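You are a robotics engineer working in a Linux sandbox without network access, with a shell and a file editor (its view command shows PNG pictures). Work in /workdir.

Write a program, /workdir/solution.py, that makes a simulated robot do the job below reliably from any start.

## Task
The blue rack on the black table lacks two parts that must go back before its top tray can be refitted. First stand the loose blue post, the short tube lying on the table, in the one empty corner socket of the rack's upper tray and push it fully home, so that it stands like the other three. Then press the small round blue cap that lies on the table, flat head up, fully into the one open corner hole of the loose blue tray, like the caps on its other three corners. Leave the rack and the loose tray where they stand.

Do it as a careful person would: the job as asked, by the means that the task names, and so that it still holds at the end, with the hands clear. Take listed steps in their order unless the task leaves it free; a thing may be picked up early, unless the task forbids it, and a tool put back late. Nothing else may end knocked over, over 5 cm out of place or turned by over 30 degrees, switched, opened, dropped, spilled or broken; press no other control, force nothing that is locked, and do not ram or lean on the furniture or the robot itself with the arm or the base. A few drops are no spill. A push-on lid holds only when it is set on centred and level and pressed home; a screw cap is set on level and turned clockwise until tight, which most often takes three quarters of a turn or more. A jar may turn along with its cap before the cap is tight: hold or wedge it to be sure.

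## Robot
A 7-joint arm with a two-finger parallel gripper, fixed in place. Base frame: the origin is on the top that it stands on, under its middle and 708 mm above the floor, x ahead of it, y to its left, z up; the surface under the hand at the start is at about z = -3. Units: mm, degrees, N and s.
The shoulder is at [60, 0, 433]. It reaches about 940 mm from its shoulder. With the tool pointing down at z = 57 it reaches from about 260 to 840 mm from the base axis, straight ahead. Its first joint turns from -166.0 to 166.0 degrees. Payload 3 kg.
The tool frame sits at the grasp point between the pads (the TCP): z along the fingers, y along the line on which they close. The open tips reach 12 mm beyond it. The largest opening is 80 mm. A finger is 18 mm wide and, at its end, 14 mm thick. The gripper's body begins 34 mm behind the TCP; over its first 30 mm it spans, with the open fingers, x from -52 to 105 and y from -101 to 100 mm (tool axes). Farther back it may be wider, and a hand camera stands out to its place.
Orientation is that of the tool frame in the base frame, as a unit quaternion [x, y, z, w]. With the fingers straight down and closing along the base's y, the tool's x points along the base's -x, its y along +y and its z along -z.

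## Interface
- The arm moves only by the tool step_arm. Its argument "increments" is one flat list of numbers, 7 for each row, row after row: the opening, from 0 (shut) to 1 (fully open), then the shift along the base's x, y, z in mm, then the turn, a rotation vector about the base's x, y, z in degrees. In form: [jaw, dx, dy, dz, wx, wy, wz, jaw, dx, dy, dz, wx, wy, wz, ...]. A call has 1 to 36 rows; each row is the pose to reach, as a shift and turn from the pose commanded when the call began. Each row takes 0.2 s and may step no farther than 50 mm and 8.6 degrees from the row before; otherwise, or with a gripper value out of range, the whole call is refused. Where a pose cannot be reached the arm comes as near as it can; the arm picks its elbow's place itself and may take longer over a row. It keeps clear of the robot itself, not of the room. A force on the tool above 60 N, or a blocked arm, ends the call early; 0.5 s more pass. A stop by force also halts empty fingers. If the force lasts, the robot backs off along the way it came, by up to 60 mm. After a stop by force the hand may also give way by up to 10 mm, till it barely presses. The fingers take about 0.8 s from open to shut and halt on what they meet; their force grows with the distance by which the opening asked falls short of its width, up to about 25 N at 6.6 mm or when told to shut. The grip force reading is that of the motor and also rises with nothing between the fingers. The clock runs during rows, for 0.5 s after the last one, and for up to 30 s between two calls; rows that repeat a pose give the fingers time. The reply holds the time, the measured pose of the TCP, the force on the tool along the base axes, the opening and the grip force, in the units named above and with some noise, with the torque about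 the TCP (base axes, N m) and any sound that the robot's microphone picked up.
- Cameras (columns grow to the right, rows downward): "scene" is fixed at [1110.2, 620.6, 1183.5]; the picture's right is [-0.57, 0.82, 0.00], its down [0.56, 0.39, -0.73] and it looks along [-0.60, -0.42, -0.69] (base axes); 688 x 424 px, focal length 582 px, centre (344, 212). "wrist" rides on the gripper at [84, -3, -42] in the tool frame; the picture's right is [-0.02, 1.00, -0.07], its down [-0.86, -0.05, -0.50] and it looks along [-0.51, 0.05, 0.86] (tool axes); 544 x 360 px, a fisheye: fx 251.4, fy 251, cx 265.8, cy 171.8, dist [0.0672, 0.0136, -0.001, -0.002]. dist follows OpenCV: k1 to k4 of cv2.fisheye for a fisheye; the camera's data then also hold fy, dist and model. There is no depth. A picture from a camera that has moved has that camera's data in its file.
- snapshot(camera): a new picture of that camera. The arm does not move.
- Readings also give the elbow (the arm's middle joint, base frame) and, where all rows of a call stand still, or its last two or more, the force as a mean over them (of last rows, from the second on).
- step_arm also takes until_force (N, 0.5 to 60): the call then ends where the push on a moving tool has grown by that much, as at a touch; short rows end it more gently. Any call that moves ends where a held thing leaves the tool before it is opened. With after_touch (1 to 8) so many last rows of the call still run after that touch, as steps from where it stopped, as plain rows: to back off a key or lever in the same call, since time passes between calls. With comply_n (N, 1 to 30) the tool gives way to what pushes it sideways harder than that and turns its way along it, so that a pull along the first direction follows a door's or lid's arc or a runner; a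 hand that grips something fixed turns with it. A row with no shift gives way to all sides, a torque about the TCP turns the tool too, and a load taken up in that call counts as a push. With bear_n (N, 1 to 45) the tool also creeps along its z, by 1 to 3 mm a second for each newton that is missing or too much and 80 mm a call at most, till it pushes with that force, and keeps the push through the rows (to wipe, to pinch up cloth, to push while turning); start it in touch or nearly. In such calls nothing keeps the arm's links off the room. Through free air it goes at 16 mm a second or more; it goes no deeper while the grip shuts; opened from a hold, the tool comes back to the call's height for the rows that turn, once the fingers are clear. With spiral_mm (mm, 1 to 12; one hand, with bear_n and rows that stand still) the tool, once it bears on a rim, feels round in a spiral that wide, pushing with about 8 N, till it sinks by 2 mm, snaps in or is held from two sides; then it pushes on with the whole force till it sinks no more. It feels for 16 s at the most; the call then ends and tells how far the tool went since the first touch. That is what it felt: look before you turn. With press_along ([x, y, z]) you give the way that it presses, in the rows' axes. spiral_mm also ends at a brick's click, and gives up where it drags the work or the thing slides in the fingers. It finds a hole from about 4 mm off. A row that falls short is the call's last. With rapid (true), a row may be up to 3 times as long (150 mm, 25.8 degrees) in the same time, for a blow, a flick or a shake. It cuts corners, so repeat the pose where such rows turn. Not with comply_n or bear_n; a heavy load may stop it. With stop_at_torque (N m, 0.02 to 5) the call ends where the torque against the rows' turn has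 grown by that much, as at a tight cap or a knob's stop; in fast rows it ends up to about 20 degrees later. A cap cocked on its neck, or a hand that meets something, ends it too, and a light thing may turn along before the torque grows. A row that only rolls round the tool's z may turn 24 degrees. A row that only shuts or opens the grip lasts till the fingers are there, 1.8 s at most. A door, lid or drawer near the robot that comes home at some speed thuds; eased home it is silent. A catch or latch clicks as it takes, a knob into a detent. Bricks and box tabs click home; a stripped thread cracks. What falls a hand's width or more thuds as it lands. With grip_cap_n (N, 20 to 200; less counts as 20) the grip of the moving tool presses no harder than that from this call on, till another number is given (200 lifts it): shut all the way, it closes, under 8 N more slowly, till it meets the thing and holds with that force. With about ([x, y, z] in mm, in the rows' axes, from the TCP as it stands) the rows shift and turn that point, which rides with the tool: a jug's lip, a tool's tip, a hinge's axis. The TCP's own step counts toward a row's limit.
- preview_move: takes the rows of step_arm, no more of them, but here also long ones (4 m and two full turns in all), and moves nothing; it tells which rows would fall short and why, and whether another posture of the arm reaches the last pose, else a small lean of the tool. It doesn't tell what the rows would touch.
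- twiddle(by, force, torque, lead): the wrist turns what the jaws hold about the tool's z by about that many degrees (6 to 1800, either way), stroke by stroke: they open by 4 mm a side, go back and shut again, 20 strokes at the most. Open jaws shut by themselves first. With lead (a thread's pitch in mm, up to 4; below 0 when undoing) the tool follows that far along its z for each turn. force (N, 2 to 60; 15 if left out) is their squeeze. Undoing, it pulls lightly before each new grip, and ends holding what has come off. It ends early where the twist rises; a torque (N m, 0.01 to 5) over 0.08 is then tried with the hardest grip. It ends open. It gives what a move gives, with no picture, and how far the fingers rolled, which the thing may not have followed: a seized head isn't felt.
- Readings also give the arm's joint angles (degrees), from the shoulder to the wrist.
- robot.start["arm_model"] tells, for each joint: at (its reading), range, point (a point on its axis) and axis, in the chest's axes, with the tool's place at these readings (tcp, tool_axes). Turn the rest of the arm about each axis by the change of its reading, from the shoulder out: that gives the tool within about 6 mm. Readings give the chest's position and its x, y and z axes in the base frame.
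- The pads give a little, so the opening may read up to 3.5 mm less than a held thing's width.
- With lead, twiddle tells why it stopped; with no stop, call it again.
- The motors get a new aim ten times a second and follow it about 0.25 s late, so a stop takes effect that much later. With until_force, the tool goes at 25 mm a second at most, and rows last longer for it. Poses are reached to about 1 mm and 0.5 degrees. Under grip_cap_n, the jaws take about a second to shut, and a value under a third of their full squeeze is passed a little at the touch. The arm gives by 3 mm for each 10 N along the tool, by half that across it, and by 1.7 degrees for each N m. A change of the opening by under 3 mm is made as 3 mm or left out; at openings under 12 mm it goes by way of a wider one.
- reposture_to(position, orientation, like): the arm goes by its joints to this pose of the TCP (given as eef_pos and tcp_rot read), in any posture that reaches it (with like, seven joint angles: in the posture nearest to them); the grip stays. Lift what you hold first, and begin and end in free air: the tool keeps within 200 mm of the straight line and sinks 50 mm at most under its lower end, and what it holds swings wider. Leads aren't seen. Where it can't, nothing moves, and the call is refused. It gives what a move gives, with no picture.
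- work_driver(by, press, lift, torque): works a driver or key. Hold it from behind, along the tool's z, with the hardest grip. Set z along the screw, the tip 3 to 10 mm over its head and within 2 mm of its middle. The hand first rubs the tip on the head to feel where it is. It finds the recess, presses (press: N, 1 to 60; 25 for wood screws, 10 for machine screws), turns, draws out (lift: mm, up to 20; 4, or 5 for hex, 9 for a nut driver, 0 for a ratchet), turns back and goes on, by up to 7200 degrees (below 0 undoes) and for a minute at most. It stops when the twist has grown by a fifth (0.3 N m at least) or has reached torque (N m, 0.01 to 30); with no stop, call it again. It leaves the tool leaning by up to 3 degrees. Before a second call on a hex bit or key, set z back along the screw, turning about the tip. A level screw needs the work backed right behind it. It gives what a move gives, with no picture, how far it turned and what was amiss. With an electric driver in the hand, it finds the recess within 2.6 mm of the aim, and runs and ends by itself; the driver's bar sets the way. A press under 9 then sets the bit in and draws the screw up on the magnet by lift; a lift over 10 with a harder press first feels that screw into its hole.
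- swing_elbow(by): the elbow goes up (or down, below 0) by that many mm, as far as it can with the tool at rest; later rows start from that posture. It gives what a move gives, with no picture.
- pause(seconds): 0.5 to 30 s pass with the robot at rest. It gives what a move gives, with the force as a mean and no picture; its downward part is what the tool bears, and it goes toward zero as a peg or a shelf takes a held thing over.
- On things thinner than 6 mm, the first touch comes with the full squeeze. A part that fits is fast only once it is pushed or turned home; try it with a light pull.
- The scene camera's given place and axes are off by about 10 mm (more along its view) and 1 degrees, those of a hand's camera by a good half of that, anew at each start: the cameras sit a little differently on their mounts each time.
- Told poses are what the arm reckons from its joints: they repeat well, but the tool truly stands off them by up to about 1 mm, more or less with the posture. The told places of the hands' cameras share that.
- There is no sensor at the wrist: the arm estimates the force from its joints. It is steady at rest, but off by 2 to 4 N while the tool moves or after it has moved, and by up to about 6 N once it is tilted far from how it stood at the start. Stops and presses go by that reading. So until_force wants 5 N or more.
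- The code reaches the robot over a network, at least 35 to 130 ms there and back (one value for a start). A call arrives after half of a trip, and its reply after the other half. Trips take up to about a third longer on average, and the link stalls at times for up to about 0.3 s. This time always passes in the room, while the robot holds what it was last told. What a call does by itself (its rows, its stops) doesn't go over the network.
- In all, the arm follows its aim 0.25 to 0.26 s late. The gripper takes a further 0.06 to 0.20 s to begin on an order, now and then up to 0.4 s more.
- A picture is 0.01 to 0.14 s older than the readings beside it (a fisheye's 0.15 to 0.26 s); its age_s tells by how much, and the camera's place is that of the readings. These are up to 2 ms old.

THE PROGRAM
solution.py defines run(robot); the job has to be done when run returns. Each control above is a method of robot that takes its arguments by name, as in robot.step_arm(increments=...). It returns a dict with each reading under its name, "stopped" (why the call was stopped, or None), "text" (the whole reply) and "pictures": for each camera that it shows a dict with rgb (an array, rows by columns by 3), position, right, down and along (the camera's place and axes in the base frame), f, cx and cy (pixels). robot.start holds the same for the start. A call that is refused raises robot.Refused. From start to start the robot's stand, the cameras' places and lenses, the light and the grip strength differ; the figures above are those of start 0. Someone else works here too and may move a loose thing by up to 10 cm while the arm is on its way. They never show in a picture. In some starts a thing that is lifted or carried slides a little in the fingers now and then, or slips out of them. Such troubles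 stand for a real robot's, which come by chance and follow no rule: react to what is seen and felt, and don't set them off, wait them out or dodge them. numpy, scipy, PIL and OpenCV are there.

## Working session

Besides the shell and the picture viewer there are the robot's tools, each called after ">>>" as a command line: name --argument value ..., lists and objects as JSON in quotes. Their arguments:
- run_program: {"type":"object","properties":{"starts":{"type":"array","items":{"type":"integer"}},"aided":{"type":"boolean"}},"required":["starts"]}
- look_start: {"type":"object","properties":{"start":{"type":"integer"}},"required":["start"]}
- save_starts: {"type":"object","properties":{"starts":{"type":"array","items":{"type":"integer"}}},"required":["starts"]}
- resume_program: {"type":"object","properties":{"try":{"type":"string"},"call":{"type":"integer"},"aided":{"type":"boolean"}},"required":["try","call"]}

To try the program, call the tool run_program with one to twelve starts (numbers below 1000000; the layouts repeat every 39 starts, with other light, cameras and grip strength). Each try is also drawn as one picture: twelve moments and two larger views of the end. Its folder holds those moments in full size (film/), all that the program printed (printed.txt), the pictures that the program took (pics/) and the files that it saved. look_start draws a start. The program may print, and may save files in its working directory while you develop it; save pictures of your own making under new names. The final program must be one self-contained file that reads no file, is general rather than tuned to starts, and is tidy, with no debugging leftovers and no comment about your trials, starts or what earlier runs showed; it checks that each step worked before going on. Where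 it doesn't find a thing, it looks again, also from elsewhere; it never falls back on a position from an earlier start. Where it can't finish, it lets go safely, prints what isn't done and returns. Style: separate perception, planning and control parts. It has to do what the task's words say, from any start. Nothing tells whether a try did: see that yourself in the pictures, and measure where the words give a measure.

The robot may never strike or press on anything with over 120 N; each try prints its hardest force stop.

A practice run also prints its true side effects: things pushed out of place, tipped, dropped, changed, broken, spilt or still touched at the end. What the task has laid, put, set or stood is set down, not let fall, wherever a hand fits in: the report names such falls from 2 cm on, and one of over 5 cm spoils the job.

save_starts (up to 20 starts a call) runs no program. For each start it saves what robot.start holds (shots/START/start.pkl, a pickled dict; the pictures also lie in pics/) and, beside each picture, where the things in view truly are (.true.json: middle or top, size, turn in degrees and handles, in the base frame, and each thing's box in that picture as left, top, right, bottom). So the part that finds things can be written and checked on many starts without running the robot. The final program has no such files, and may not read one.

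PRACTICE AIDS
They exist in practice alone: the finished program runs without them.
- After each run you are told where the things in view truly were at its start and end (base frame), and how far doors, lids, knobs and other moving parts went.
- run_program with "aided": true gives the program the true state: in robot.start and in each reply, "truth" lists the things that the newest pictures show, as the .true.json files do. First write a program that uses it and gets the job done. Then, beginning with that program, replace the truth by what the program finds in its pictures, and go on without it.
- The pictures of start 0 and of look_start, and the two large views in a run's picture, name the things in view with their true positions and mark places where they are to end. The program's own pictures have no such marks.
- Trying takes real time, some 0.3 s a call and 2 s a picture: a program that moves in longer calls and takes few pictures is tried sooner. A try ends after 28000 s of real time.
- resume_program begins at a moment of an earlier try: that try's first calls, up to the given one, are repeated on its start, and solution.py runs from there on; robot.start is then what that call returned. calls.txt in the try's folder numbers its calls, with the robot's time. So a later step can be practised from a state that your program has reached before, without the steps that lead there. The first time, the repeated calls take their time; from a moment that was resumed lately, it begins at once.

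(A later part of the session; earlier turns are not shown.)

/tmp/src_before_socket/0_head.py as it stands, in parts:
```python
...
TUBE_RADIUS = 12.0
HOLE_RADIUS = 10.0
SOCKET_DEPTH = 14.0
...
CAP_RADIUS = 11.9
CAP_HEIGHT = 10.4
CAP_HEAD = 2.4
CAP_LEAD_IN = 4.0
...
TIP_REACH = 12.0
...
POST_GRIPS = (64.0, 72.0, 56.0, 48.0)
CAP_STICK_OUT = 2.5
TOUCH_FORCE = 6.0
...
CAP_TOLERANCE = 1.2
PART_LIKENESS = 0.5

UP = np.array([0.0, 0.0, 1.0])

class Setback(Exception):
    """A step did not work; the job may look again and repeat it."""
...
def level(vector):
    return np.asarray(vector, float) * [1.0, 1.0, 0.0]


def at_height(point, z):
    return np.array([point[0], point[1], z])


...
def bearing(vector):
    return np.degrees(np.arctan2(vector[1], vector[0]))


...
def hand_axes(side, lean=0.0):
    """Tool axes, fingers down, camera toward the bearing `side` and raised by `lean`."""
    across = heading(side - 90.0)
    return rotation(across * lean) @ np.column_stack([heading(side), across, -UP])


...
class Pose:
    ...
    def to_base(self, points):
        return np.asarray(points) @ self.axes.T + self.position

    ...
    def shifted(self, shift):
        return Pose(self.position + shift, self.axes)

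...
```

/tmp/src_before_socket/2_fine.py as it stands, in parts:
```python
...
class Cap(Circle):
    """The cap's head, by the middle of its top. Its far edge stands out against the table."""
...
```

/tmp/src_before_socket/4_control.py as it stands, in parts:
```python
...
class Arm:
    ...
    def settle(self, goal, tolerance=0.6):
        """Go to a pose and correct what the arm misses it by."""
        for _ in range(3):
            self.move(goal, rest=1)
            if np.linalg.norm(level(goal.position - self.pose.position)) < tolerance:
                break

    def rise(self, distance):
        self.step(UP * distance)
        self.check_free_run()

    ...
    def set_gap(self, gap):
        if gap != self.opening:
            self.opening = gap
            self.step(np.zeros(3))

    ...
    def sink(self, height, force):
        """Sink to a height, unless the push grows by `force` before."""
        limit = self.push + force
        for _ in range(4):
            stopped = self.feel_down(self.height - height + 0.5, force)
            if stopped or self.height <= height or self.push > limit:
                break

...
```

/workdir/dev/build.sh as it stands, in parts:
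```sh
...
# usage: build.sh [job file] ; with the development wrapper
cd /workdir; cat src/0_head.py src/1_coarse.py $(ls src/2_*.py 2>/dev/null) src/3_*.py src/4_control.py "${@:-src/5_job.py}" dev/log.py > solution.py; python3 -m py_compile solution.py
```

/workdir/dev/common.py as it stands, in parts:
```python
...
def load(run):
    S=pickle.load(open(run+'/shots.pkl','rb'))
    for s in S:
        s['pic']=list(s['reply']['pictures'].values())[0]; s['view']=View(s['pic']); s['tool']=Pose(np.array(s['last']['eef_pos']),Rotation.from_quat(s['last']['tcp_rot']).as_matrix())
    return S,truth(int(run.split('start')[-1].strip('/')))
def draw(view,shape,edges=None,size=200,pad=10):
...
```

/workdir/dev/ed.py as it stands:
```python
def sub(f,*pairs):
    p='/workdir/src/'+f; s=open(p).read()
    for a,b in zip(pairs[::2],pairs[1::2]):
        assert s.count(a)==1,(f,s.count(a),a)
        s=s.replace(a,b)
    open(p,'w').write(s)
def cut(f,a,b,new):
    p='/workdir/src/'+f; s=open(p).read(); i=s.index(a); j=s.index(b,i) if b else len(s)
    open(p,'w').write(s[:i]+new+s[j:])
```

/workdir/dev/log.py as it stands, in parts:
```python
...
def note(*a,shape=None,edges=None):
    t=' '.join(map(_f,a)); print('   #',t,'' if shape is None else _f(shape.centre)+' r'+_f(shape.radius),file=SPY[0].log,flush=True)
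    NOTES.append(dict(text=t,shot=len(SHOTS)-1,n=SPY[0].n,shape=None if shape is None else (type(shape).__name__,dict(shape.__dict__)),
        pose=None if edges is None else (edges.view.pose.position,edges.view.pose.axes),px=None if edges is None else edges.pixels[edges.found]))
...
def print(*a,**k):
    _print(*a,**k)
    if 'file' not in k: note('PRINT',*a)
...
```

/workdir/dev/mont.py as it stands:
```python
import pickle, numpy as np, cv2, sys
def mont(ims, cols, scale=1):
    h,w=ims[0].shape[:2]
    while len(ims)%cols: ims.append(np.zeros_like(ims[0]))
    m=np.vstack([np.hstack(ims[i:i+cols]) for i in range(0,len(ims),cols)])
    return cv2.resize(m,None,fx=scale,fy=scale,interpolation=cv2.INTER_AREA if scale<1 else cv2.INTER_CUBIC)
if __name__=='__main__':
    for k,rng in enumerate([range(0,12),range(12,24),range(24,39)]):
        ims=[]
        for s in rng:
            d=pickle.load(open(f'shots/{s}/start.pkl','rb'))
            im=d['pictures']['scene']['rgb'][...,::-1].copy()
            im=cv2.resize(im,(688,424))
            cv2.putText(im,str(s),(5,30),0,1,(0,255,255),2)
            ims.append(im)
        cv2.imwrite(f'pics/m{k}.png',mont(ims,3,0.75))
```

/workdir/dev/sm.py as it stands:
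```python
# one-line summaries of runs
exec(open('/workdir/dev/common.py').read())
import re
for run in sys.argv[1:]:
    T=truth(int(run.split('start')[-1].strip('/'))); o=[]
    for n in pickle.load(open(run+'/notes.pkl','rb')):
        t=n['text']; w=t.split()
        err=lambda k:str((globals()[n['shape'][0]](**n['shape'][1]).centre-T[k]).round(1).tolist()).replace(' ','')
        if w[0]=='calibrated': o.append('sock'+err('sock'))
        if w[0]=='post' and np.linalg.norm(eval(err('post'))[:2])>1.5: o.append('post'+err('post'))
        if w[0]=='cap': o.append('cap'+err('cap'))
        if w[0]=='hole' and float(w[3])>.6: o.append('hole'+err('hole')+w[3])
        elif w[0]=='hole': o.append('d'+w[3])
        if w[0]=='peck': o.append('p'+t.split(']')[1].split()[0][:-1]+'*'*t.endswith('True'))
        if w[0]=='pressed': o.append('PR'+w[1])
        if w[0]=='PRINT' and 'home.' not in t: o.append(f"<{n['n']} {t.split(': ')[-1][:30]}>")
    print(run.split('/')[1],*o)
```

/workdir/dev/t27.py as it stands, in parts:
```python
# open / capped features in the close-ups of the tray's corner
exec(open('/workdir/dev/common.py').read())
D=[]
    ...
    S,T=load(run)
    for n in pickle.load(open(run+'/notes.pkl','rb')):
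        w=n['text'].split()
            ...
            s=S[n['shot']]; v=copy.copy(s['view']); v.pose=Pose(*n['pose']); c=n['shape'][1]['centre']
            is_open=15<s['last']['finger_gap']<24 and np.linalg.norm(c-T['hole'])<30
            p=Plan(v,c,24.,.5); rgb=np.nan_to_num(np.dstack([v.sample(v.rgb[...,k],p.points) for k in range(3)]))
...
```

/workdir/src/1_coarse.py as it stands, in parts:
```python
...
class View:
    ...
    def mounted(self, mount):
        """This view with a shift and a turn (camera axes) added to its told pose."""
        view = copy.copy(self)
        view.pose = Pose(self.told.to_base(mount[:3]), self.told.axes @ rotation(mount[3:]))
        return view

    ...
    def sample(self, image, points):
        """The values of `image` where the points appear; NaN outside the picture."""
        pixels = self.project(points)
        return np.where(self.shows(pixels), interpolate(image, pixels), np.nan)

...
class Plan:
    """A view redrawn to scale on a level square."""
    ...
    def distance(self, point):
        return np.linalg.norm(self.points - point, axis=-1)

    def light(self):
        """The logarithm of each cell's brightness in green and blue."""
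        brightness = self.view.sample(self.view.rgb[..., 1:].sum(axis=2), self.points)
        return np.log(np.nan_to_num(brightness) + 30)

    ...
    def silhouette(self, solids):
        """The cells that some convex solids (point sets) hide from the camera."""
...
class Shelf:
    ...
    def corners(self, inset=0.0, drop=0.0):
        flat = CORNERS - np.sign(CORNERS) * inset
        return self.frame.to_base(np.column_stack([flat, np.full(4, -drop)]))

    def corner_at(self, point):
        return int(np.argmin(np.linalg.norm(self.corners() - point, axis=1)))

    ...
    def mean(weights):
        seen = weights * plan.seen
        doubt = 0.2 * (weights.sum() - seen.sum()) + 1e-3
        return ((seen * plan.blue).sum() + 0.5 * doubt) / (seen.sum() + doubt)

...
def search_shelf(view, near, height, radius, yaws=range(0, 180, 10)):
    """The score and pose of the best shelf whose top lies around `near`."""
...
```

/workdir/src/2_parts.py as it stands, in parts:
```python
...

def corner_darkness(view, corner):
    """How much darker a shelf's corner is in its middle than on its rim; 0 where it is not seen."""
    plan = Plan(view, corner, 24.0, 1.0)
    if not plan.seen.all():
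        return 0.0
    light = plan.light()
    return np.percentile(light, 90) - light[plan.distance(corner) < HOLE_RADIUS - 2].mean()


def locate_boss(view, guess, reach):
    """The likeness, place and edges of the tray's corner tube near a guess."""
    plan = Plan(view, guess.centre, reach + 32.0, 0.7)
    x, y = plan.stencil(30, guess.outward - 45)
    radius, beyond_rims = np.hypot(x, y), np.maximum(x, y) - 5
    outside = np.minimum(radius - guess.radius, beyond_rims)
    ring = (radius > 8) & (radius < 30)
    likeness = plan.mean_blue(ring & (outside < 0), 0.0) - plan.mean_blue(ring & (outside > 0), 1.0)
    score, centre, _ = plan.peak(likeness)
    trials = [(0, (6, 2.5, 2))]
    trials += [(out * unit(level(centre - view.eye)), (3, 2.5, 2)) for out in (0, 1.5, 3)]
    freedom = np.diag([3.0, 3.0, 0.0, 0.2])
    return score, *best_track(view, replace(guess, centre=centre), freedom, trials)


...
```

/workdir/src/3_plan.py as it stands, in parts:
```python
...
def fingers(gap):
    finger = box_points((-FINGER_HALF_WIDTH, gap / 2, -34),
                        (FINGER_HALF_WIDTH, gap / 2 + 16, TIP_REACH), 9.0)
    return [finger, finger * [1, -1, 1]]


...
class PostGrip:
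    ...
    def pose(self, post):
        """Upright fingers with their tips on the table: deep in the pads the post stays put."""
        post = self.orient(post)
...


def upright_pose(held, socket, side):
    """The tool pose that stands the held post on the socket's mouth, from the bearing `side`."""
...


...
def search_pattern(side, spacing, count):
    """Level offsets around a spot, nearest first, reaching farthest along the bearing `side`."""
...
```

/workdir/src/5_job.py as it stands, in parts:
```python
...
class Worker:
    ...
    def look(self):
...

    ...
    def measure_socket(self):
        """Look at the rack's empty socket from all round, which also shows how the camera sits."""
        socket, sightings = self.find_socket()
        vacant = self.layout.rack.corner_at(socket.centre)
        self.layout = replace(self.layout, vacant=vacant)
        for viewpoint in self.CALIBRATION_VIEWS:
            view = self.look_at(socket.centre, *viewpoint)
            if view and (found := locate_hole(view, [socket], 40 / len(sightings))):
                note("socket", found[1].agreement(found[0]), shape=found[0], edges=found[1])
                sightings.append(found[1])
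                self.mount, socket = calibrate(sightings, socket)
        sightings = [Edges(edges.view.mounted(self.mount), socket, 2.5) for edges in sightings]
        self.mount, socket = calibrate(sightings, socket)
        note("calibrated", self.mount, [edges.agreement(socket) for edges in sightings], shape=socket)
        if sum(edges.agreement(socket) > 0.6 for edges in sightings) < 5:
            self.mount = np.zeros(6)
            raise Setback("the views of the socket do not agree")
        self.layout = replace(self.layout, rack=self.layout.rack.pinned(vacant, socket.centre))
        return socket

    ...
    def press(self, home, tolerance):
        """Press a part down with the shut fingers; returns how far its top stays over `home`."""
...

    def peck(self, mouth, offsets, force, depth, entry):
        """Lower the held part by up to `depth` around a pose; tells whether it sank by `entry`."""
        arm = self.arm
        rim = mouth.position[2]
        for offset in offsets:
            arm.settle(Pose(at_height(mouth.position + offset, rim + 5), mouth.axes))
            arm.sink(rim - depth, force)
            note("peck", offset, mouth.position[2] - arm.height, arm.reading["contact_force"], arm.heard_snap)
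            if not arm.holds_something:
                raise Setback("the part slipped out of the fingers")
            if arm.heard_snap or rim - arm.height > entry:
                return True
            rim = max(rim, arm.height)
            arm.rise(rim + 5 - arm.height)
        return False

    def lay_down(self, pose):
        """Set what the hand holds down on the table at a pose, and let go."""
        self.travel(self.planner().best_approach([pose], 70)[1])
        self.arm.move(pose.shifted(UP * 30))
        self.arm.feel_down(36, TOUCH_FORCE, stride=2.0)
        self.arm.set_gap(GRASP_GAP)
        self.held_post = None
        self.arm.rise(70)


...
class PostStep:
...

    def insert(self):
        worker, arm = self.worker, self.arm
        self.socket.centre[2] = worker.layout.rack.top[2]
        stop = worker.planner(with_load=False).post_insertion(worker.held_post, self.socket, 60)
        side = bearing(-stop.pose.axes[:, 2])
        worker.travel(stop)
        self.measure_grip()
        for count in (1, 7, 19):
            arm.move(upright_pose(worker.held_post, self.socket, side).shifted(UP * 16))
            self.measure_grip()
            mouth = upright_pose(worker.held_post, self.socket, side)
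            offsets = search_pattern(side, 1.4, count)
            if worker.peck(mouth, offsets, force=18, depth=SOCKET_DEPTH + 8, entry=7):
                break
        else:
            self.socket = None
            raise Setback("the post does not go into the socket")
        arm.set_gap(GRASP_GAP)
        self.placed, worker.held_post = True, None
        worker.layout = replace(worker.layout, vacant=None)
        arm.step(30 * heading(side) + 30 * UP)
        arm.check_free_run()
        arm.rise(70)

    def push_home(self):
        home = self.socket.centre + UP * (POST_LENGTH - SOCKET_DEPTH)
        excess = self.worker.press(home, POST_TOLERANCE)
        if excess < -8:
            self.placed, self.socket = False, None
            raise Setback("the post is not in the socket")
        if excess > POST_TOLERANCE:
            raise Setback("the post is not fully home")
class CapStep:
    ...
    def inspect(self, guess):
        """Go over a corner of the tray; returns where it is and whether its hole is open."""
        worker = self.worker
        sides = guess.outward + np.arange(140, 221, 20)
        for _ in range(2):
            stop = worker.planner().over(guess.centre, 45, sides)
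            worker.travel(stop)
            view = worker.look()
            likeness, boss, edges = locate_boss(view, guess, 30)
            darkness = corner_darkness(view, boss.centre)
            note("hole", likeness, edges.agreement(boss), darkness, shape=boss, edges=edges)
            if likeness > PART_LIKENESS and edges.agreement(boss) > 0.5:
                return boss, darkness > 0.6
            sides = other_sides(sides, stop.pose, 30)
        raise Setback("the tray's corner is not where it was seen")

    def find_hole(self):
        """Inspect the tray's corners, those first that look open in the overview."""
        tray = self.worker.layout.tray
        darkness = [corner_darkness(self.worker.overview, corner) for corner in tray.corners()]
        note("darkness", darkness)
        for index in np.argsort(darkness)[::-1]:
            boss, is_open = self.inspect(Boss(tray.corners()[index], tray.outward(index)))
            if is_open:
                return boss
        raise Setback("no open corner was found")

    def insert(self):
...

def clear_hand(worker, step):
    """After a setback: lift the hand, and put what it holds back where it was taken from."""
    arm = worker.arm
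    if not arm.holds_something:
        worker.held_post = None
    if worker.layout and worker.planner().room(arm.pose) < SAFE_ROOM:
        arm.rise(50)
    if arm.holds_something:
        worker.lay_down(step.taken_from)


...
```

View /workdir/pics/v.png

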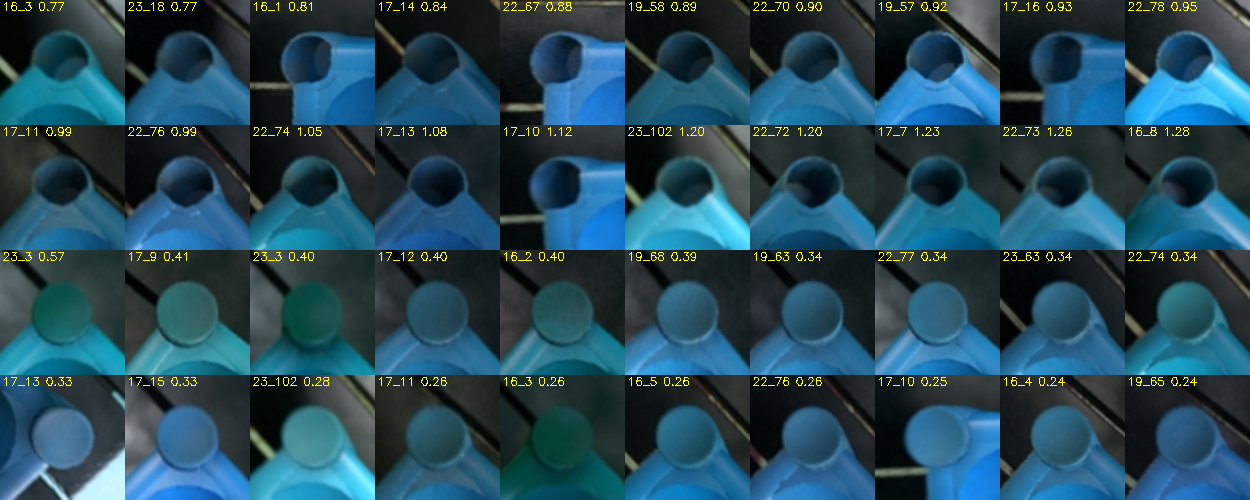

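```bash
cd /workdir && cat > dev/t28.py <<'E'
import pickle,numpy as np
D=pickle.load(open('/tmp/corner.pkl','rb')); n=D[0]['rgb'].shape[0]; X,Y=np.meshgrid(*[np.arange(n)*.5-24]*2)
P=np.percentile
F={'dark':lambda L,R:P(L,90)-L[R<8].mean(),
 'spread10':lambda L,R:P(L[R<10],97)-P(L[R<10],10),
 'spread10/8':lambda L,R:P(L[R<10],97)-P(L[R<8],10),
 'spread10.5/8':lambda L,R:P(L[R<10.5],97)-P(L[R<8],10),
 'spread11/8':lambda L,R:P(L[R<11],92)-P(L[R<8],10),
 'spread12/8':lambda L,R:P(L[R<12],85)-P(L[R<8],15),
 'spread12/8b':lambda L,R:P(L[R<12],90)-P(L[R<8],25),
 'spread13/8':lambda L,R:P(L[R<13],80)-P(L[R<8],15),
 'spread15/8':lambda L,R:P(L[R<15],80)-P(L[R<8],15),
}
for sh in (0,2):
  for k,f in F.items():
    v=[[f(np.log(d['rgb'][...,1:].sum(2)+30),np.hypot(X-a*sh,Y-b*sh)) for a,b in((1,0),(-1,0),(0,1),(0,-1))] for d in D]
    o=sorted(min(x) for x,d in zip(v,D) if d['open']); c=sorted(max(x) for x,d in zip(v,D) if not d['open'])
    print(sh,k,'open',np.round(o[:3],2),'capped',np.round(c[-3:],2))
E
python3 dev/t28.py; grep -h "# darkness" runs/019*/log.txt runs/02[23]*/log.txt | awk '{print $3,$4,$5,$6}' | grep -v "0.00 0.00" | tr '\n' ' '
```

```text
0 dark open [0.76 0.77 0.8 ] capped [0.4  0.41 0.57]
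0 spread10 open [0.96 1.01 1.02] capped [0.48 0.5  0.5 ]
0 spread10/8 open [1.   1.01 1.02] capped [0.44 0.45 0.47]
0 spread10.5/8 open [1.01 1.01 1.02] capped [0.45 0.46 0.47]
0 spread11/8 open [0.99 0.99 1.  ] capped [0.43 0.43 0.45]
0 spread12/8 open [0.89 0.9  0.92] capped [0.35 0.37 0.39]
0 spread12/8b open [0.83 0.85 0.88] capped [0.34 0.36 0.36]
0 spread13/8 open [0.87 0.89 0.89] capped [0.33 0.35 0.36]
0 spread15/8 open [0.9  0.91 0.92] capped [0.32 0.35 0.35]
2 dark open [0.63 0.66 0.69] capped [0.43 0.44 0.6 ]
2 spread10 open [0.78 0.86 0.89] capped [0.48 0.5  0.51]
2 spread10/8 open [0.83 0.89 0.9 ] capped [0.48 0.49 0.49]
2 spread10.5/8 open [0.92 0.92 0.96] capped [0.51 0.52 0.54]
2 spread11/8 open [0.87 0.89 0.91] capped [0.47 0.48 0.49]
2 spread12/8 open [0.74 0.78 0.79] capped [0.42 0.43 0.44]
2 spread12/8b open [0.77 0.79 0.81] capped [0.4  0.41 0.43]
2 spread13/8 open [0.72 0.75 0.75] capped [0.4  0.41 0.42]
2 spread15/8 open [0.82 0.83 0.86] capped [0.38 0.4  0.42]
[0.12 0.13 0.69 0.09] [0.12 0.15 0.72 0.04] [0.10 0.12 0.64 0.07] [0.10 0.14 0.70 0.03] [0.08 0.15 0.74 0.03] [0.09 0.13 0.59 0.04] [0.11 0.17 0.77 0.05] [0.11 0.24 0.80 0.02] [0.05 0.10 0.54 0.09] [0.07 0.18 0.84 -0.02] [1.04 0.36 0.00 0.31] [0.07 0.11 0.48 0.04] [0.05 0.16 0.84 0.04] [0.11 0.15 0.77 0.02] [0.10 0.10 0.54 0.07] [0.07 0.12 0.78 0.15] [0.16 0.19 0.76 0.05] [0.06 0.10 0.73 0.12] [0.07 0.15 0.52 0.04] [0.08 0.19 0.81 0.04] [0.07 0.12 0.85 0.00] [1.22 0.34 0.00 0.27] [0.08 0.18 0.80 -0.00] [0.12 0.19 0.78 0.04] [0.07 0.06 0.56 0.04] [0.07 0.09 0.54 0.63] [0.11 0.12 0.59 0.61] [0.08 0.10 0.48 0.04] [0.05 0.08 0.65 0.04] [0.11 0.09 0.59 0.10] [0.10 0.23 0.76 -0.01] 
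```

```bash
cd /workdir && cat > dev/t29.py <<'E'
# ranking the tray's corners in the overview
exec(open('/workdir/dev/common.py').read())
P=np.percentile
F={'dark':lambda L,R:P(L,90)-L[R<8].mean(),'s12':lambda L,R:P(L[R<12],85)-P(L[R<8],15),'s15':lambda L,R:P(L[R<15],80)-P(L[R<8],15)}
res={}; ims=[]
for run in sys.argv[1:]:
    S,T=load(run); N=pickle.load(open(run+'/notes.pkl','rb')); m=[n for n in N if n['text'].startswith('calibrated')]; f=[n for n in N if n['text'].startswith('find cap')]
    if not f: continue
    v=S[f[0]['shot']]['view'].mounted(np.array(m[0]['text'].replace('[',' ').replace(']',' ').split()[1:7],float))
    tray=search_shelf(v,at_height(T['W'].position,T['table']+70),70.,60.,T['yaw']+np.arange(-10,11,10))[1]; k=tray.corner_at(T['hole'])
    for name,fn in F.items():
        for inset in (0,2,4):
            d=[]
            for c in tray.corners(inset):
                p=Plan(v,c,24.,1.); d.append(fn(p.light(),p.distance(c)) if p.seen.all() else 0)
            res.setdefault((name,inset),[]).append((d[k],max(np.delete(d,k))))
    if run[-3:] in('t13','102'):
        for c in tray.corners():
            p=Plan(v,c,24.,.4); ims.append(np.nan_to_num(np.dstack([v.sample(v.rgb[...,k],p.points) for k in (2,1,0)])).astype(np.uint8))
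for k,r in res.items():
    r=np.array(r); print(k,'open',np.sort(r[:,0])[:3],'capped',np.sort(r[:,1])[-4:],'wrong',(r[:,0]<r[:,1]).sum())
cv2.imwrite('pics/v.png',mont(ims,8))
E
OMP_NUM_THREADS=1 python3 dev/t29.py runs/019* runs/022* runs/023*
```

```text
('dark', 0) open [0.53 0.54 0.54] capped [0.23 0.23 0.62 0.7 ] wrong 2
('dark', 2) open [0.39 0.4  0.41] capped [0.26 0.27 0.4  0.54] wrong 1
('dark', 4) open [0.25 0.25 0.26] capped [0.26 0.26 0.27 0.35] wrong 1
('s12', 0) open [0.37 0.47 0.49] capped [0.34 0.38 0.86 1.05] wrong 2
('s12', 2) open [0.63 0.63 0.64] capped [0.4  0.42 0.89 0.93] wrong 2
('s12', 4) open [0.63 0.64 0.67] capped [0.43 0.43 0.43 0.88] wrong 1
('s15', 0) open [0.5  0.53 0.56] capped [0.29 0.35 0.88 1.06] wrong 2
('s15', 2) open [0.63 0.64 0.66] capped [0.36 0.37 0.88 0.91] wrong 2
('s15', 4) open [0.62 0.64 0.67] capped [0.39 0.4  0.41 0.85] wrong 1
```

View /workdir/pics/v.png

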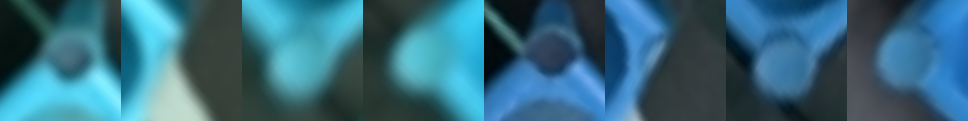

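```bash
cd /workdir && python3 - <<'E'
import sys; sys.path.insert(0,'dev')
from ed import *
cut('2_parts.py','def corner_darkness','def locate_boss','''def corner_darkness(view, corner):
    """How much darker a shelf's corner is in its middle than on its rim; 0 where it is hidden."""
    plan = Plan(view, corner, TUBE_RADIUS, 0.5)
    light, radius = plan.light(), plan.distance(corner)
    if not plan.seen.all() or plan.silhouette(view.fingers)[radius < TUBE_RADIUS].any():
        return 0.0
    return (np.percentile(light[radius < TUBE_RADIUS], 85)
            - np.percentile(light[radius < HOLE_RADIUS - 2], 15))


''')
E
cat > dev/t30.py <<'E'
exec(open('/workdir/dev/common.py').read())
o=[];c_=[];r=[]
for run in sys.argv[1:]:
    S,T=load(run); N=pickle.load(open(run+'/notes.pkl','rb')); m=[n for n in N if n['text'].startswith('calibrated')]
    if not m: continue
    def view(n):
        s=S[n['shot']]; v=s['view'].mounted(np.array(m[0]['text'].replace('[',' ').replace(']',' ').split()[1:7],float)); v.fingers=[s['tool'].to_base(f) for f in fingers(s['last']['finger_gap'])]; return v,s
    for n in N:
        if n['text'].startswith('hole '):
            v,s=view(n); c=n['shape'][1]['centre']; (o if 15<s['last']['finger_gap']<24 and np.linalg.norm(c-T['hole'])<30 else c_).append(corner_darkness(v,c))
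        if n['text'].startswith('find cap'):
            v,s=view(n); tray=search_shelf(v,at_height(T['W'].position,T['table']+70),70.,60.,T['yaw']+np.arange(-10,11,10))[1]; k=tray.corner_at(T['hole'])
            d=[corner_darkness(v,c) for c in tray.corners(2)]; r.append((d[k],max(np.delete(d,k))))
r=np.array(r); print(np.sort(o)[:4],np.sort(c_)[[0,1,2,-2,-1]],np.sort(r[:,0])[:4],np.sort(r[:,1])[-4:])
E
OMP_NUM_THREADS=1 python3 dev/t30.py runs/019* runs/022* runs/023*; python3 - <<'E'
exec(open('/workdir/dev/common.py').read())
ims=[]
for run,k in (('runs/023_start13',(1,2,3)),('runs/017_start14',(1,2,3)),('runs/023_start3',(1,)),('runs/023_start102',(1,))):
    S,T=load(run); N=[n for n in pickle.load(open(run+'/notes.pkl','rb')) if n['text'].startswith('cap ')]
    for n in N[:len(k)]:
        v=copy.copy(S[n['shot']]['view']); v.pose=Pose(*n['pose']); ims.append(draw(v,Cap(**n['shape'][1]),size=300)); print(run,n['text'])
cv2.imwrite('pics/v.png',mont(ims,4))
E
```

```text
[0.87 0.98 1.02 1.05] [0.03 0.04 0.06 0.36 0.38] [0.62 0.63 0.64 0.7 ] [0.38 0.39 0.4  0.42]
runs/023_start13 cap 0.90 1.00
runs/023_start13 cap 0.92 0.55
runs/023_start13 cap 0.93 0.58
runs/017_start14 cap 0.75 0.72
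runs/017_start14 cap 0.96 0.72
runs/017_start14 cap 0.95 0.72
runs/023_start3 cap 1.00 1.00
runs/023_start102 cap 0.97 1.00
```

View /workdir/pics/v.png

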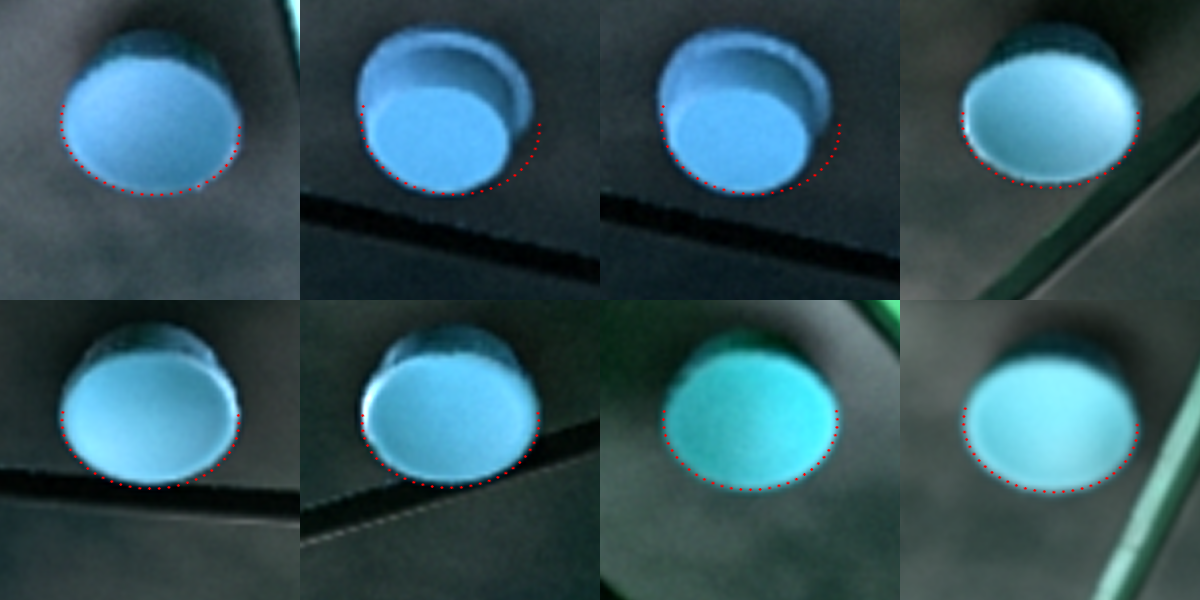

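```bash
cd /workdir && python3 - <<'E'
import sys; sys.path.insert(0,'dev')
from ed import *
sub('0_head.py','CAP_STICK_OUT = 2.5','CAP_STICK_OUT = 0.8','PART_LIKENESS = 0.5\n','PART_LIKENESS = 0.5\nOPEN_DARKNESS = 0.6\n')
cut('5_job.py','    def peck(','    def lay_down','')
sub('5_job.py','''            mouth = upright_pose(worker.held_post, self.socket, side)
            offsets = search_pattern(side, 1.4, count)
            if worker.peck(mouth, offsets, force=18, depth=SOCKET_DEPTH + 8, entry=7):
''','''            mouth = upright_pose(worker.held_post, self.socket, side)
            if self.peck(mouth, search_pattern(side, 1.4, count)):
''','''    def insert(self):
        worker, arm = self.worker, self.arm
        self.socket.centre''','''    def peck(self, mouth, offsets):
        """Lower the post at some offsets from a pose until it sinks in; tells whether it did."""
        arm = self.arm
        rim = mouth.position[2]
        for offset in offsets:
            arm.settle(Pose(at_height(mouth.position + offset, rim + 5), mouth.axes))
            arm.sink(rim - SOCKET_DEPTH - 8, 3 * TOUCH_FORCE)
            note("peck", offset, mouth.position[2] - arm.height, arm.reading["contact_force"], arm.heard_snap)
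            if not arm.holds_something:
                raise Setback("the post slipped out of the fingers")
            if arm.heard_snap or rim - arm.height > SOCKET_DEPTH / 2:
                return True
            rim = max(rim, arm.height)
            arm.rise(rim + 5 - arm.height)
        return False

    def insert(self):
        worker, arm = self.worker, self.arm
        self.socket.centre''','darkness > 0.6','darkness > OPEN_DARKNESS','for corner in tray.corners()]','for corner in tray.corners(2)]')
cut('5_job.py','''    def insert(self):
        worker, arm = self.worker, self.arm
        if not arm.holds''','def clear_hand','''    def insert(self):
        """Set the cap's narrow end on the hole's mouth and let go, so that it centres itself."""
        arm = self.arm
        mouth = Pose(self.hole.centre + UP * (TIP_REACH + CAP_STICK_OUT),
                     hand_axes(bearing(arm.pose.axes[:, 0])))
        arm.settle(mouth.shifted(UP * 6))
        arm.sink(mouth.position[2] + 1, 1.5 * TOUCH_FORCE)
        note("peck", level(arm.pose.position - mouth.position), mouth.position[2] - arm.height, arm.reading["contact_force"], arm.heard_snap)
        if not arm.holds_something:
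            raise Setback("the cap slipped out of the fingers")
        if arm.height > mouth.position[2] + CAP_LEAD_IN:
            raise Setback("the cap met something over the hole")
        arm.set_gap(2 * CAP_RADIUS + 6)
        self.placed = True
        arm.rise(45)

    def push_home(self):
        """Press the cap down if it stands in the hole, and see that it is still there."""
        standing = self.hole.centre + UP * (CAP_HEIGHT - CAP_LEAD_IN)
        darkness = corner_darkness(self.worker.look(), standing)
        note("standing", darkness)
        home = self.hole.shifted(UP * CAP_HEAD)
        if self.worker.press(home.centre, CAP_TOLERANCE) > CAP_TOLERANCE:
            raise Setback("the cap is not fully home")
        _, is_open = self.inspect(home)
        if is_open:
            self.placed = False
            raise Setback("the cap is not in the hole")


''')
E
sed -i "s/        if w\[0\]=='pressed'/        if w[0]=='standing': o.append('st'+w[1])\n&/" dev/sm.py; bash dev/build.sh
```

```text
(no output)
```

>>> run_program --starts '[13,14,118,119,120,121,122,123]'

```text
start 13: the program ran to its end; ended at 157 s after 109 calls; force stops 0; side effects: none; picture: runs/031_start13/film.png
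truly, at the start (base frame, mm): blue middle tray middle [453.0, -185.0, 196.0], turned -142.0 degrees; blue top tray middle [158.0, 368.0, 28.0], turned -133.0 degrees; blue post middle [284.0, -126.0, 280.0], turned -142.0 degrees; long black post middle [228.0, -220.0, 482.0], turned -130.0 degrees; blue post middle [622.0, -244.0, 280.0], turned -142.0 degrees; blue post middle [439.0, -6.0, 112.0], turned -142.0 degrees; blue post middle [466.0, -363.0, 280.0], turned -142.0 degrees; blue post middle [284.0, -126.0, 112.0], turned -142.0 degrees; long black post middle [456.0, -409.0, 482.0], turned -130.0 degrees; black middle tray middle [293.0, -373.0, 306.0], turned -130.0 degrees; short black post middle [228.0, -220.0, 165.0], turned -130.0 degrees; black top tray middle [293.0, -373.0, 658.0], turned -130.0 degrees; long black post middle [130.0, -338.0, 482.0], turned -130.0 degrees; blue bottom tray middle [453.0, -185.0, 28.0], turned -142.0 degrees; blue post middle [622.0, -244.0, 112.0], turned -142.0 degrees; short black post middle [456.0, -409.0, 165.0], turned -130.0 degrees
truly, at the end (base frame, mm): blue middle tray middle [454.0, -184.0, 196.0], turned -143.0 degrees; blue top tray middle [158.0, 368.0, 28.0], turned -133.0 degrees; blue corner cap middle [199.0, 194.0, 60.0], turned 69.0 degrees; blue corner cap middle [334.0, 336.0, 60.0], turned -133.0 degrees; blue corner cap middle [-19.0, 400.0, 60.0], turned -133.0 degrees; blue post middle [441.0, -6.0, 112.0], turned -143.0 degrees; blue post middle [285.0, -124.0, 112.0], turned -143.0 degrees; blue post middle [441.0, -6.0, 280.0], turned 30.0 degrees; blue corner cap middle [116.0, 542.0, 60.0], turned -133.0 degrees; blue post middle [285.0, -124.0, 280.0], turned -143.0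 degrees; rubber mallet middle [-177.0, 498.0, 22.0], turned -25.0 degrees; short black post middle [228.0, -220.0, 165.0], turned -130.0 degrees; lid middle [-205.0, 316.0, 49.0], turned -132.0 degrees; parts box middle [-205.0, 316.0, 22.0], turned -132.0 degrees
The post and the cap are home.

start 14: the program ran to its end; ended at 156 s after 98 calls; force stops 0; side effects: none; picture: runs/031_start14/film.png
truly, at the start (base frame, mm): blue middle tray middle [560.0, -132.0, 200.0], turned -142.0 degrees; blue top tray middle [264.0, 421.0, 32.0], turned -133.0 degrees; long black post middle [336.0, -167.0, 486.0], turned -130.0 degrees; blue post middle [391.0, -73.0, 284.0], turned -142.0 degrees; black middle tray middle [401.0, -321.0, 310.0], turned -130.0 degrees; short black post middle [336.0, -167.0, 169.0], turned -130.0 degrees; long black post middle [238.0, -286.0, 486.0], turned -130.0 degrees; blue post middle [391.0, -73.0, 116.0], turned -142.0 degrees; blue post middle [574.0, -310.0, 284.0], turned -142.0 degrees; long black post middle [564.0, -356.0, 486.0], turned -130.0 degrees; blue post middle [546.0, 47.0, 116.0], turned -142.0 degrees; blue post middle [730.0, -191.0, 284.0], turned -142.0 degrees; short black post middle [238.0, -286.0, 169.0], turned -130.0 degrees; short black post middle [564.0, -356.0, 169.0], turned -130.0 degrees; blue bottom tray middle [560.0, -132.0, 32.0], turned -142.0 degrees; blue post middle [574.0, -310.0, 116.0], turned -142.0 degrees
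truly, at the end (base frame, mm): blue middle tray middle [560.0, -131.0, 200.0], turned -142.0 degrees; blue top tray middle [264.0, 420.0, 32.0], turned -133.0 degrees; blue corner cap middle [306.0, 246.0, 64.0], turned 178.0 degrees; blue corner cap middle [441.0, 388.0, 64.0], turned -133.0 degrees; blue corner cap middle [88.0, 452.0, 64.0], turned -133.0 degrees; blue post middle [547.0, 47.0, 116.0], turned -142.0 degrees; blue post middle [391.0, -72.0, 116.0], turned -142.0 degrees; blue post middle [547.0, 48.0, 284.0], turned -51.0 degrees; blue corner cap middle [222.0, 594.0, 64.0], turned -133.0 degrees; blue post middle [391.0, -72.0, 284.0], turned -142.0 degrees; short black post middle [336.0, -167.0, 169.0], turned -130.0 degrees; lid middle [-100.0, 355.0, 53.0], turned -137.0 degrees; parts box middle [-100.0, 355.0, 26.0], turned -137.0 degrees
The post and the cap are home.

start 118: the program ran to its end; ended at 160 s after 104 calls; force stops 0; side effects: none; picture: runs/031_start118/film.png
truly, at the start (base frame, mm): blue middle tray middle [221.0, -527.0, 200.0], turned 172.0 degrees; blue top tray middle [411.0, 70.0, 32.0], turned -179.0 degrees; blue corner cap middle [512.0, -78.0, 64.0], turned -179.0 degrees; blue corner cap middle [507.0, 222.0, 64.0], turned -179.0 degrees; blue corner cap middle [311.0, 219.0, 64.0], turned -179.0 degrees
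truly, at the end (base frame, mm): blue middle tray middle [222.0, -527.0, 200.0], turned 172.0 degrees; blue top tray middle [411.0, 70.0, 32.0], turned -179.0 degrees; blue corner cap middle [315.0, -81.0, 64.0], turned 21.0 degrees; blue corner cap middle [511.0, -78.0, 64.0], turned -179.0 degrees; blue corner cap middle [311.0, 219.0, 64.0], turned -179.0 degrees; blue post middle [341.0, -393.0, 116.0], turned 171.0 degrees; blue post middle [147.0, -364.0, 116.0], turned 172.0 degrees; blue post middle [341.0, -393.0, 284.0], turned -14.0 degrees; blue corner cap middle [507.0, 222.0, 64.0], turned -179.0 degrees; blue post middle [147.0, -364.0, 284.0], turned 172.0 degrees; short black post middle [40.0, -390.0, 169.0], turned -175.0 degrees; lid middle [117.0, 285.0, 55.0], turned -179.0 degrees; parts box middle [117.0, 285.0, 27.0], turned -179.0 degrees; rubber mallet middle [298.0, 420.0, 25.0], turned -63.0 degrees
The post and the cap are home.

start 119: the program ran to its end; ended at 157 s after 96 calls; force stops 0; side effects: none; picture: runs/031_start119/film.png
truly, at the start (base frame, mm): blue middle tray middle [580.0, -268.0, 199.0], turned -149.0 degrees; blue top tray middle [354.0, 317.0, 31.0], turned -140.0 degrees; blue post middle [419.0, -189.0, 283.0], turned -149.0 degrees; long black post middle [352.0, -275.0, 485.0], turned -137.0 degrees; blue post middle [588.0, -89.0, 115.0], turned -149.0 degrees; blue post middle [419.0, -189.0, 115.0], turned -149.0 degrees; blue post middle [426.0, 42.0, 6.0], turned -140.0 degrees; blue corner cap middle [526.0, 264.0, 63.0], turned -140.0 degrees; short black post middle [352.0, -275.0, 168.0], turned -137.0 degrees; blue corner cap middle [540.0, 93.0, 1.0], turned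 -140.0 degrees
truly, at the end (base frame, mm): blue middle tray middle [581.0, -268.0, 199.0], turned -150.0 degrees; blue top tray middle [354.0, 316.0, 31.0], turned -140.0 degrees; blue corner cap middle [374.0, 138.0, 63.0], turned 165.0 degrees; blue corner cap middle [525.0, 263.0, 63.0], turned -140.0 degrees; blue post middle [590.0, -89.0, 115.0], turned -150.0 degrees; blue post middle [420.0, -188.0, 115.0], turned -150.0 degrees; blue post middle [590.0, -89.0, 283.0], turned 41.0 degrees; blue corner cap middle [334.0, 494.0, 63.0], turned -140.0 degrees; blue post middle [420.0, -187.0, 283.0], turned -150.0 degrees; short black post middle [352.0, -275.0, 168.0], turned -137.0 degrees; lid middle [-6.0, 300.0, 53.0], turned -142.0 degrees; parts box middle [-6.0, 300.0, 25.0], turned -142.0 degrees
The post and the cap are home.

start 120: the program ran to its end; ended at 156 s after 99 calls; force stops 0; side effects: none; picture: runs/031_start120/film.png
truly, at the start (base frame, mm): blue middle tray middle [475.0, -91.0, 197.0], turned -143.0 degrees; blue top tray middle [187.0, 465.0, 29.0], turned -134.0 degrees; blue corner cap middle [363.0, 432.0, 61.0], turned -134.0 degrees; blue post middle [306.0, -30.0, 281.0], turned -143.0 degrees; blue post middle [463.0, 88.0, 113.0], turned -143.0 degrees; blue corner cap middle [395.0, 264.0, -1.0], turned -134.0 degrees; blue post middle [288.0, 201.0, 4.0], turned -134.0 degrees; blue post middle [306.0, -30.0, 113.0], turned -143.0 degrees
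truly, at the end (base frame, mm): blue middle tray middle [475.0, -91.0, 197.0], turned -143.0 degrees; blue top tray middle [187.0, 465.0, 29.0], turned -134.0 degrees; blue corner cap middle [226.0, 290.0, 61.0], turned 106.0 degrees; blue corner cap middle [363.0, 431.0, 61.0], turned -134.0 degrees; blue corner cap middle [11.0, 499.0, 61.0], turned -134.0 degrees; blue post middle [464.0, 88.0, 113.0], turned -143.0 degrees; blue post middle [307.0, -30.0, 113.0], turned -143.0 degrees; blue post middle [464.0, 88.0, 281.0], turned 38.0 degrees; blue corner cap middle [147.0, 640.0, 61.0], turned -134.0 degrees; blue post middle [307.0, -29.0, 281.0], turned -143.0 degrees; lid middle [-170.0, 401.0, 51.0], turned -104.0 degrees; short black post middle [250.0, -123.0, 166.0], turned -130.0 degrees; parts box middle [-170.0, 401.0, 23.0], turned -104.0 degrees
The post and the cap are home.

start 121: the program ran to its end; ended at 157 s after 104 calls; force stops 0; side effects: none; picture: runs/031_start121/film.png
truly, at the start (base frame, mm): blue middle tray middle [516.0, -214.0, 197.0], turned -148.0 degrees; blue top tray middle [280.0, 366.0, 29.0], turned -139.0 degrees; blue post middle [354.0, -138.0, 281.0], turned -148.0 degrees; long black post middle [289.0, -225.0, 483.0], turned -136.0 degrees; blue post middle [521.0, -35.0, 113.0], turned -148.0 degrees; blue post middle [678.0, -291.0, 281.0], turned -148.0 degrees; blue post middle [511.0, -393.0, 281.0], turned -148.0 degrees; short black post middle [289.0, -225.0, 166.0], turned -136.0 degrees; black middle tray middle [337.0, -385.0, 307.0], turned -136.0 degrees; long black post middle [495.0, -437.0, 483.0], turned -136.0 degrees; blue bottom tray middle [516.0, -214.0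, 29.0], turned -148.0 degrees; blue post middle [678.0, -291.0, 113.0], turned -148.0 degrees; short black post middle [495.0, -437.0, 166.0], turned -136.0 degrees; long black post middle [178.0, -333.0, 483.0], turned -136.0 degrees; black top tray middle [337.0, -385.0, 659.0], turned -136.0 degrees; short black post middle [178.0, -333.0, 166.0], turned -136.0 degrees
truly, at the end (base frame, mm): blue middle tray middle [516.0, -214.0, 197.0], turned -149.0 degrees; blue top tray middle [280.0, 366.0, 29.0], turned -139.0 degrees; blue corner cap middle [303.0, 189.0, 61.0], turned 139.0 degrees; blue corner cap middle [452.0, 316.0, 61.0], turned -139.0 degrees; blue corner cap middle [108.0, 416.0, 61.0], turned -139.0 degrees; blue post middle [521.0, -35.0, 113.0], turned -149.0 degrees; blue post middle [354.0, -137.0, 113.0], turned -148.0 degrees; blue post middle [521.0, -35.0, 281.0], turned 27.0 degrees; blue corner cap middle [256.0, 544.0, 61.0], turned -139.0 degrees; blue post middle [354.0, -137.0, 281.0], turned -149.0 degrees; short black post middle [289.0, -225.0, 166.0], turned -136.0 degrees; rubber mallet middle [-35.0, 547.0, 21.0], turned -53.0 degrees; lid middle [-88.0, 355.0, 51.0], turned -145.0 degrees
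The post and the cap are home.

start 122: the program ran to its end; ended at 158 s after 102 calls; force stops 0; side effects: none; picture: runs/031_start122/film.png
truly, at the start (base frame, mm): blue middle tray middle [545.0, -171.0, 197.0], turned -143.0 degrees; blue top tray middle [253.0, 384.0, 29.0], turned -134.0 degrees; blue post middle [376.0, -111.0, 281.0], turned -143.0 degrees; blue corner cap middle [429.0, 351.0, 62.0], turned -134.0 degrees; long black post middle [320.0, -204.0, 483.0], turned -130.0 degrees
truly, at the end (base frame, mm): blue middle tray middle [545.0, -171.0, 197.0], turned -143.0 degrees; blue top tray middle [252.0, 383.0, 29.0], turned -134.0 degrees; blue corner cap middle [293.0, 209.0, 62.0], turned 177.0 degrees; blue corner cap middle [429.0, 351.0, 62.0], turned -134.0 degrees; blue post middle [533.0, 8.0, 113.0], turned -143.0 degrees; blue post middle [533.0, 8.0, 281.0], turned 37.0 degrees; blue corner cap middle [212.0, 558.0, 62.0], turned -134.0 degrees; blue post middle [376.0, -110.0, 281.0], turned -143.0 degrees; rubber mallet middle [-52.0, 549.0, 22.0], turned -45.0 degrees; short black post middle [320.0, -204.0, 166.0], turned -130.0 degrees; lid middle [-118.0, 330.0, 50.0], turned -106.0 degrees; parts box middle [-118.0, 330.0, 23.0], turned -106.0 degrees
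The post and the cap are home.

start 123: the program ran to its end; ended at 164 s after 100 calls; force stops 0; side effects: none; picture: runs/031_start123/film.png
truly, at the start (base frame, mm): blue middle tray middle [531.0, -214.0, 202.0], turned -148.0 degrees; blue top tray middle [292.0, 365.0, 34.0], turned -139.0 degrees; blue post middle [368.0, -138.0, 286.0], turned -148.0 degrees; long black post middle [304.0, -226.0, 488.0], turned -135.0 degrees; black middle tray middle [353.0, -386.0, 312.0], turned -135.0 degrees; short black post middle [304.0, -226.0, 171.0], turned -135.0 degrees; blue post middle [527.0, -393.0, 286.0], turned -148.0 degrees; blue post middle [368.0, -138.0, 118.0], turned -148.0 degrees; long black post middle [512.0, -437.0, 488.0], turned -135.0 degrees; black top tray middle [353.0, -386.0, 664.0], turned -135.0 degrees; blue post middle [693.0, -289.0, 286.0], turned -148.0 degrees; blue post middle [535.0, -35.0, 118.0], turned -148.0 degrees; short black post middle [194.0, -335.0, 171.0], turned -135.0 degrees; short black post middle [512.0, -437.0, 171.0], turned -135.0 degrees; blue post middle [527.0, -393.0, 118.0], turned -148.0 degrees; long black post middle [402.0, -545.0, 488.0], turned -135.0 degrees
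truly, at the end (base frame, mm): blue middle tray middle [531.0, -214.0, 202.0], turned -148.0 degrees; blue top tray middle [291.0, 365.0, 34.0], turned -139.0 degrees; blue corner cap middle [315.0, 187.0, 66.0], turned 168.0 degrees; blue corner cap middle [463.0, 316.0, 66.0], turned -139.0 degrees; blue corner cap middle [119.0, 414.0, 66.0], turned -139.0 degrees; blue post middle [535.0, -35.0, 118.0], turned -148.0 degrees; blue post middle [369.0, -138.0, 118.0], turned -148.0 degrees; blue post middle [535.0, -35.0, 286.0], turned -12.0 degrees; blue corner cap middle [267.0, 542.0, 66.0], turned -139.0 degrees; blue post middle [369.0, -138.0, 286.0], turned -148.0 degrees; rubber mallet middle [-16.0, 535.0, 27.0], turned -49.0 degrees; short black post middle [304.0, -226.0, 171.0], turned -135.0 degrees; lid middle [-70.0, 344.0, 55.0], turned -145.0 degrees; parts box middle [-70.0, 344.0, 28.0], turned -145.0 degrees
The post and the cap are home.
```

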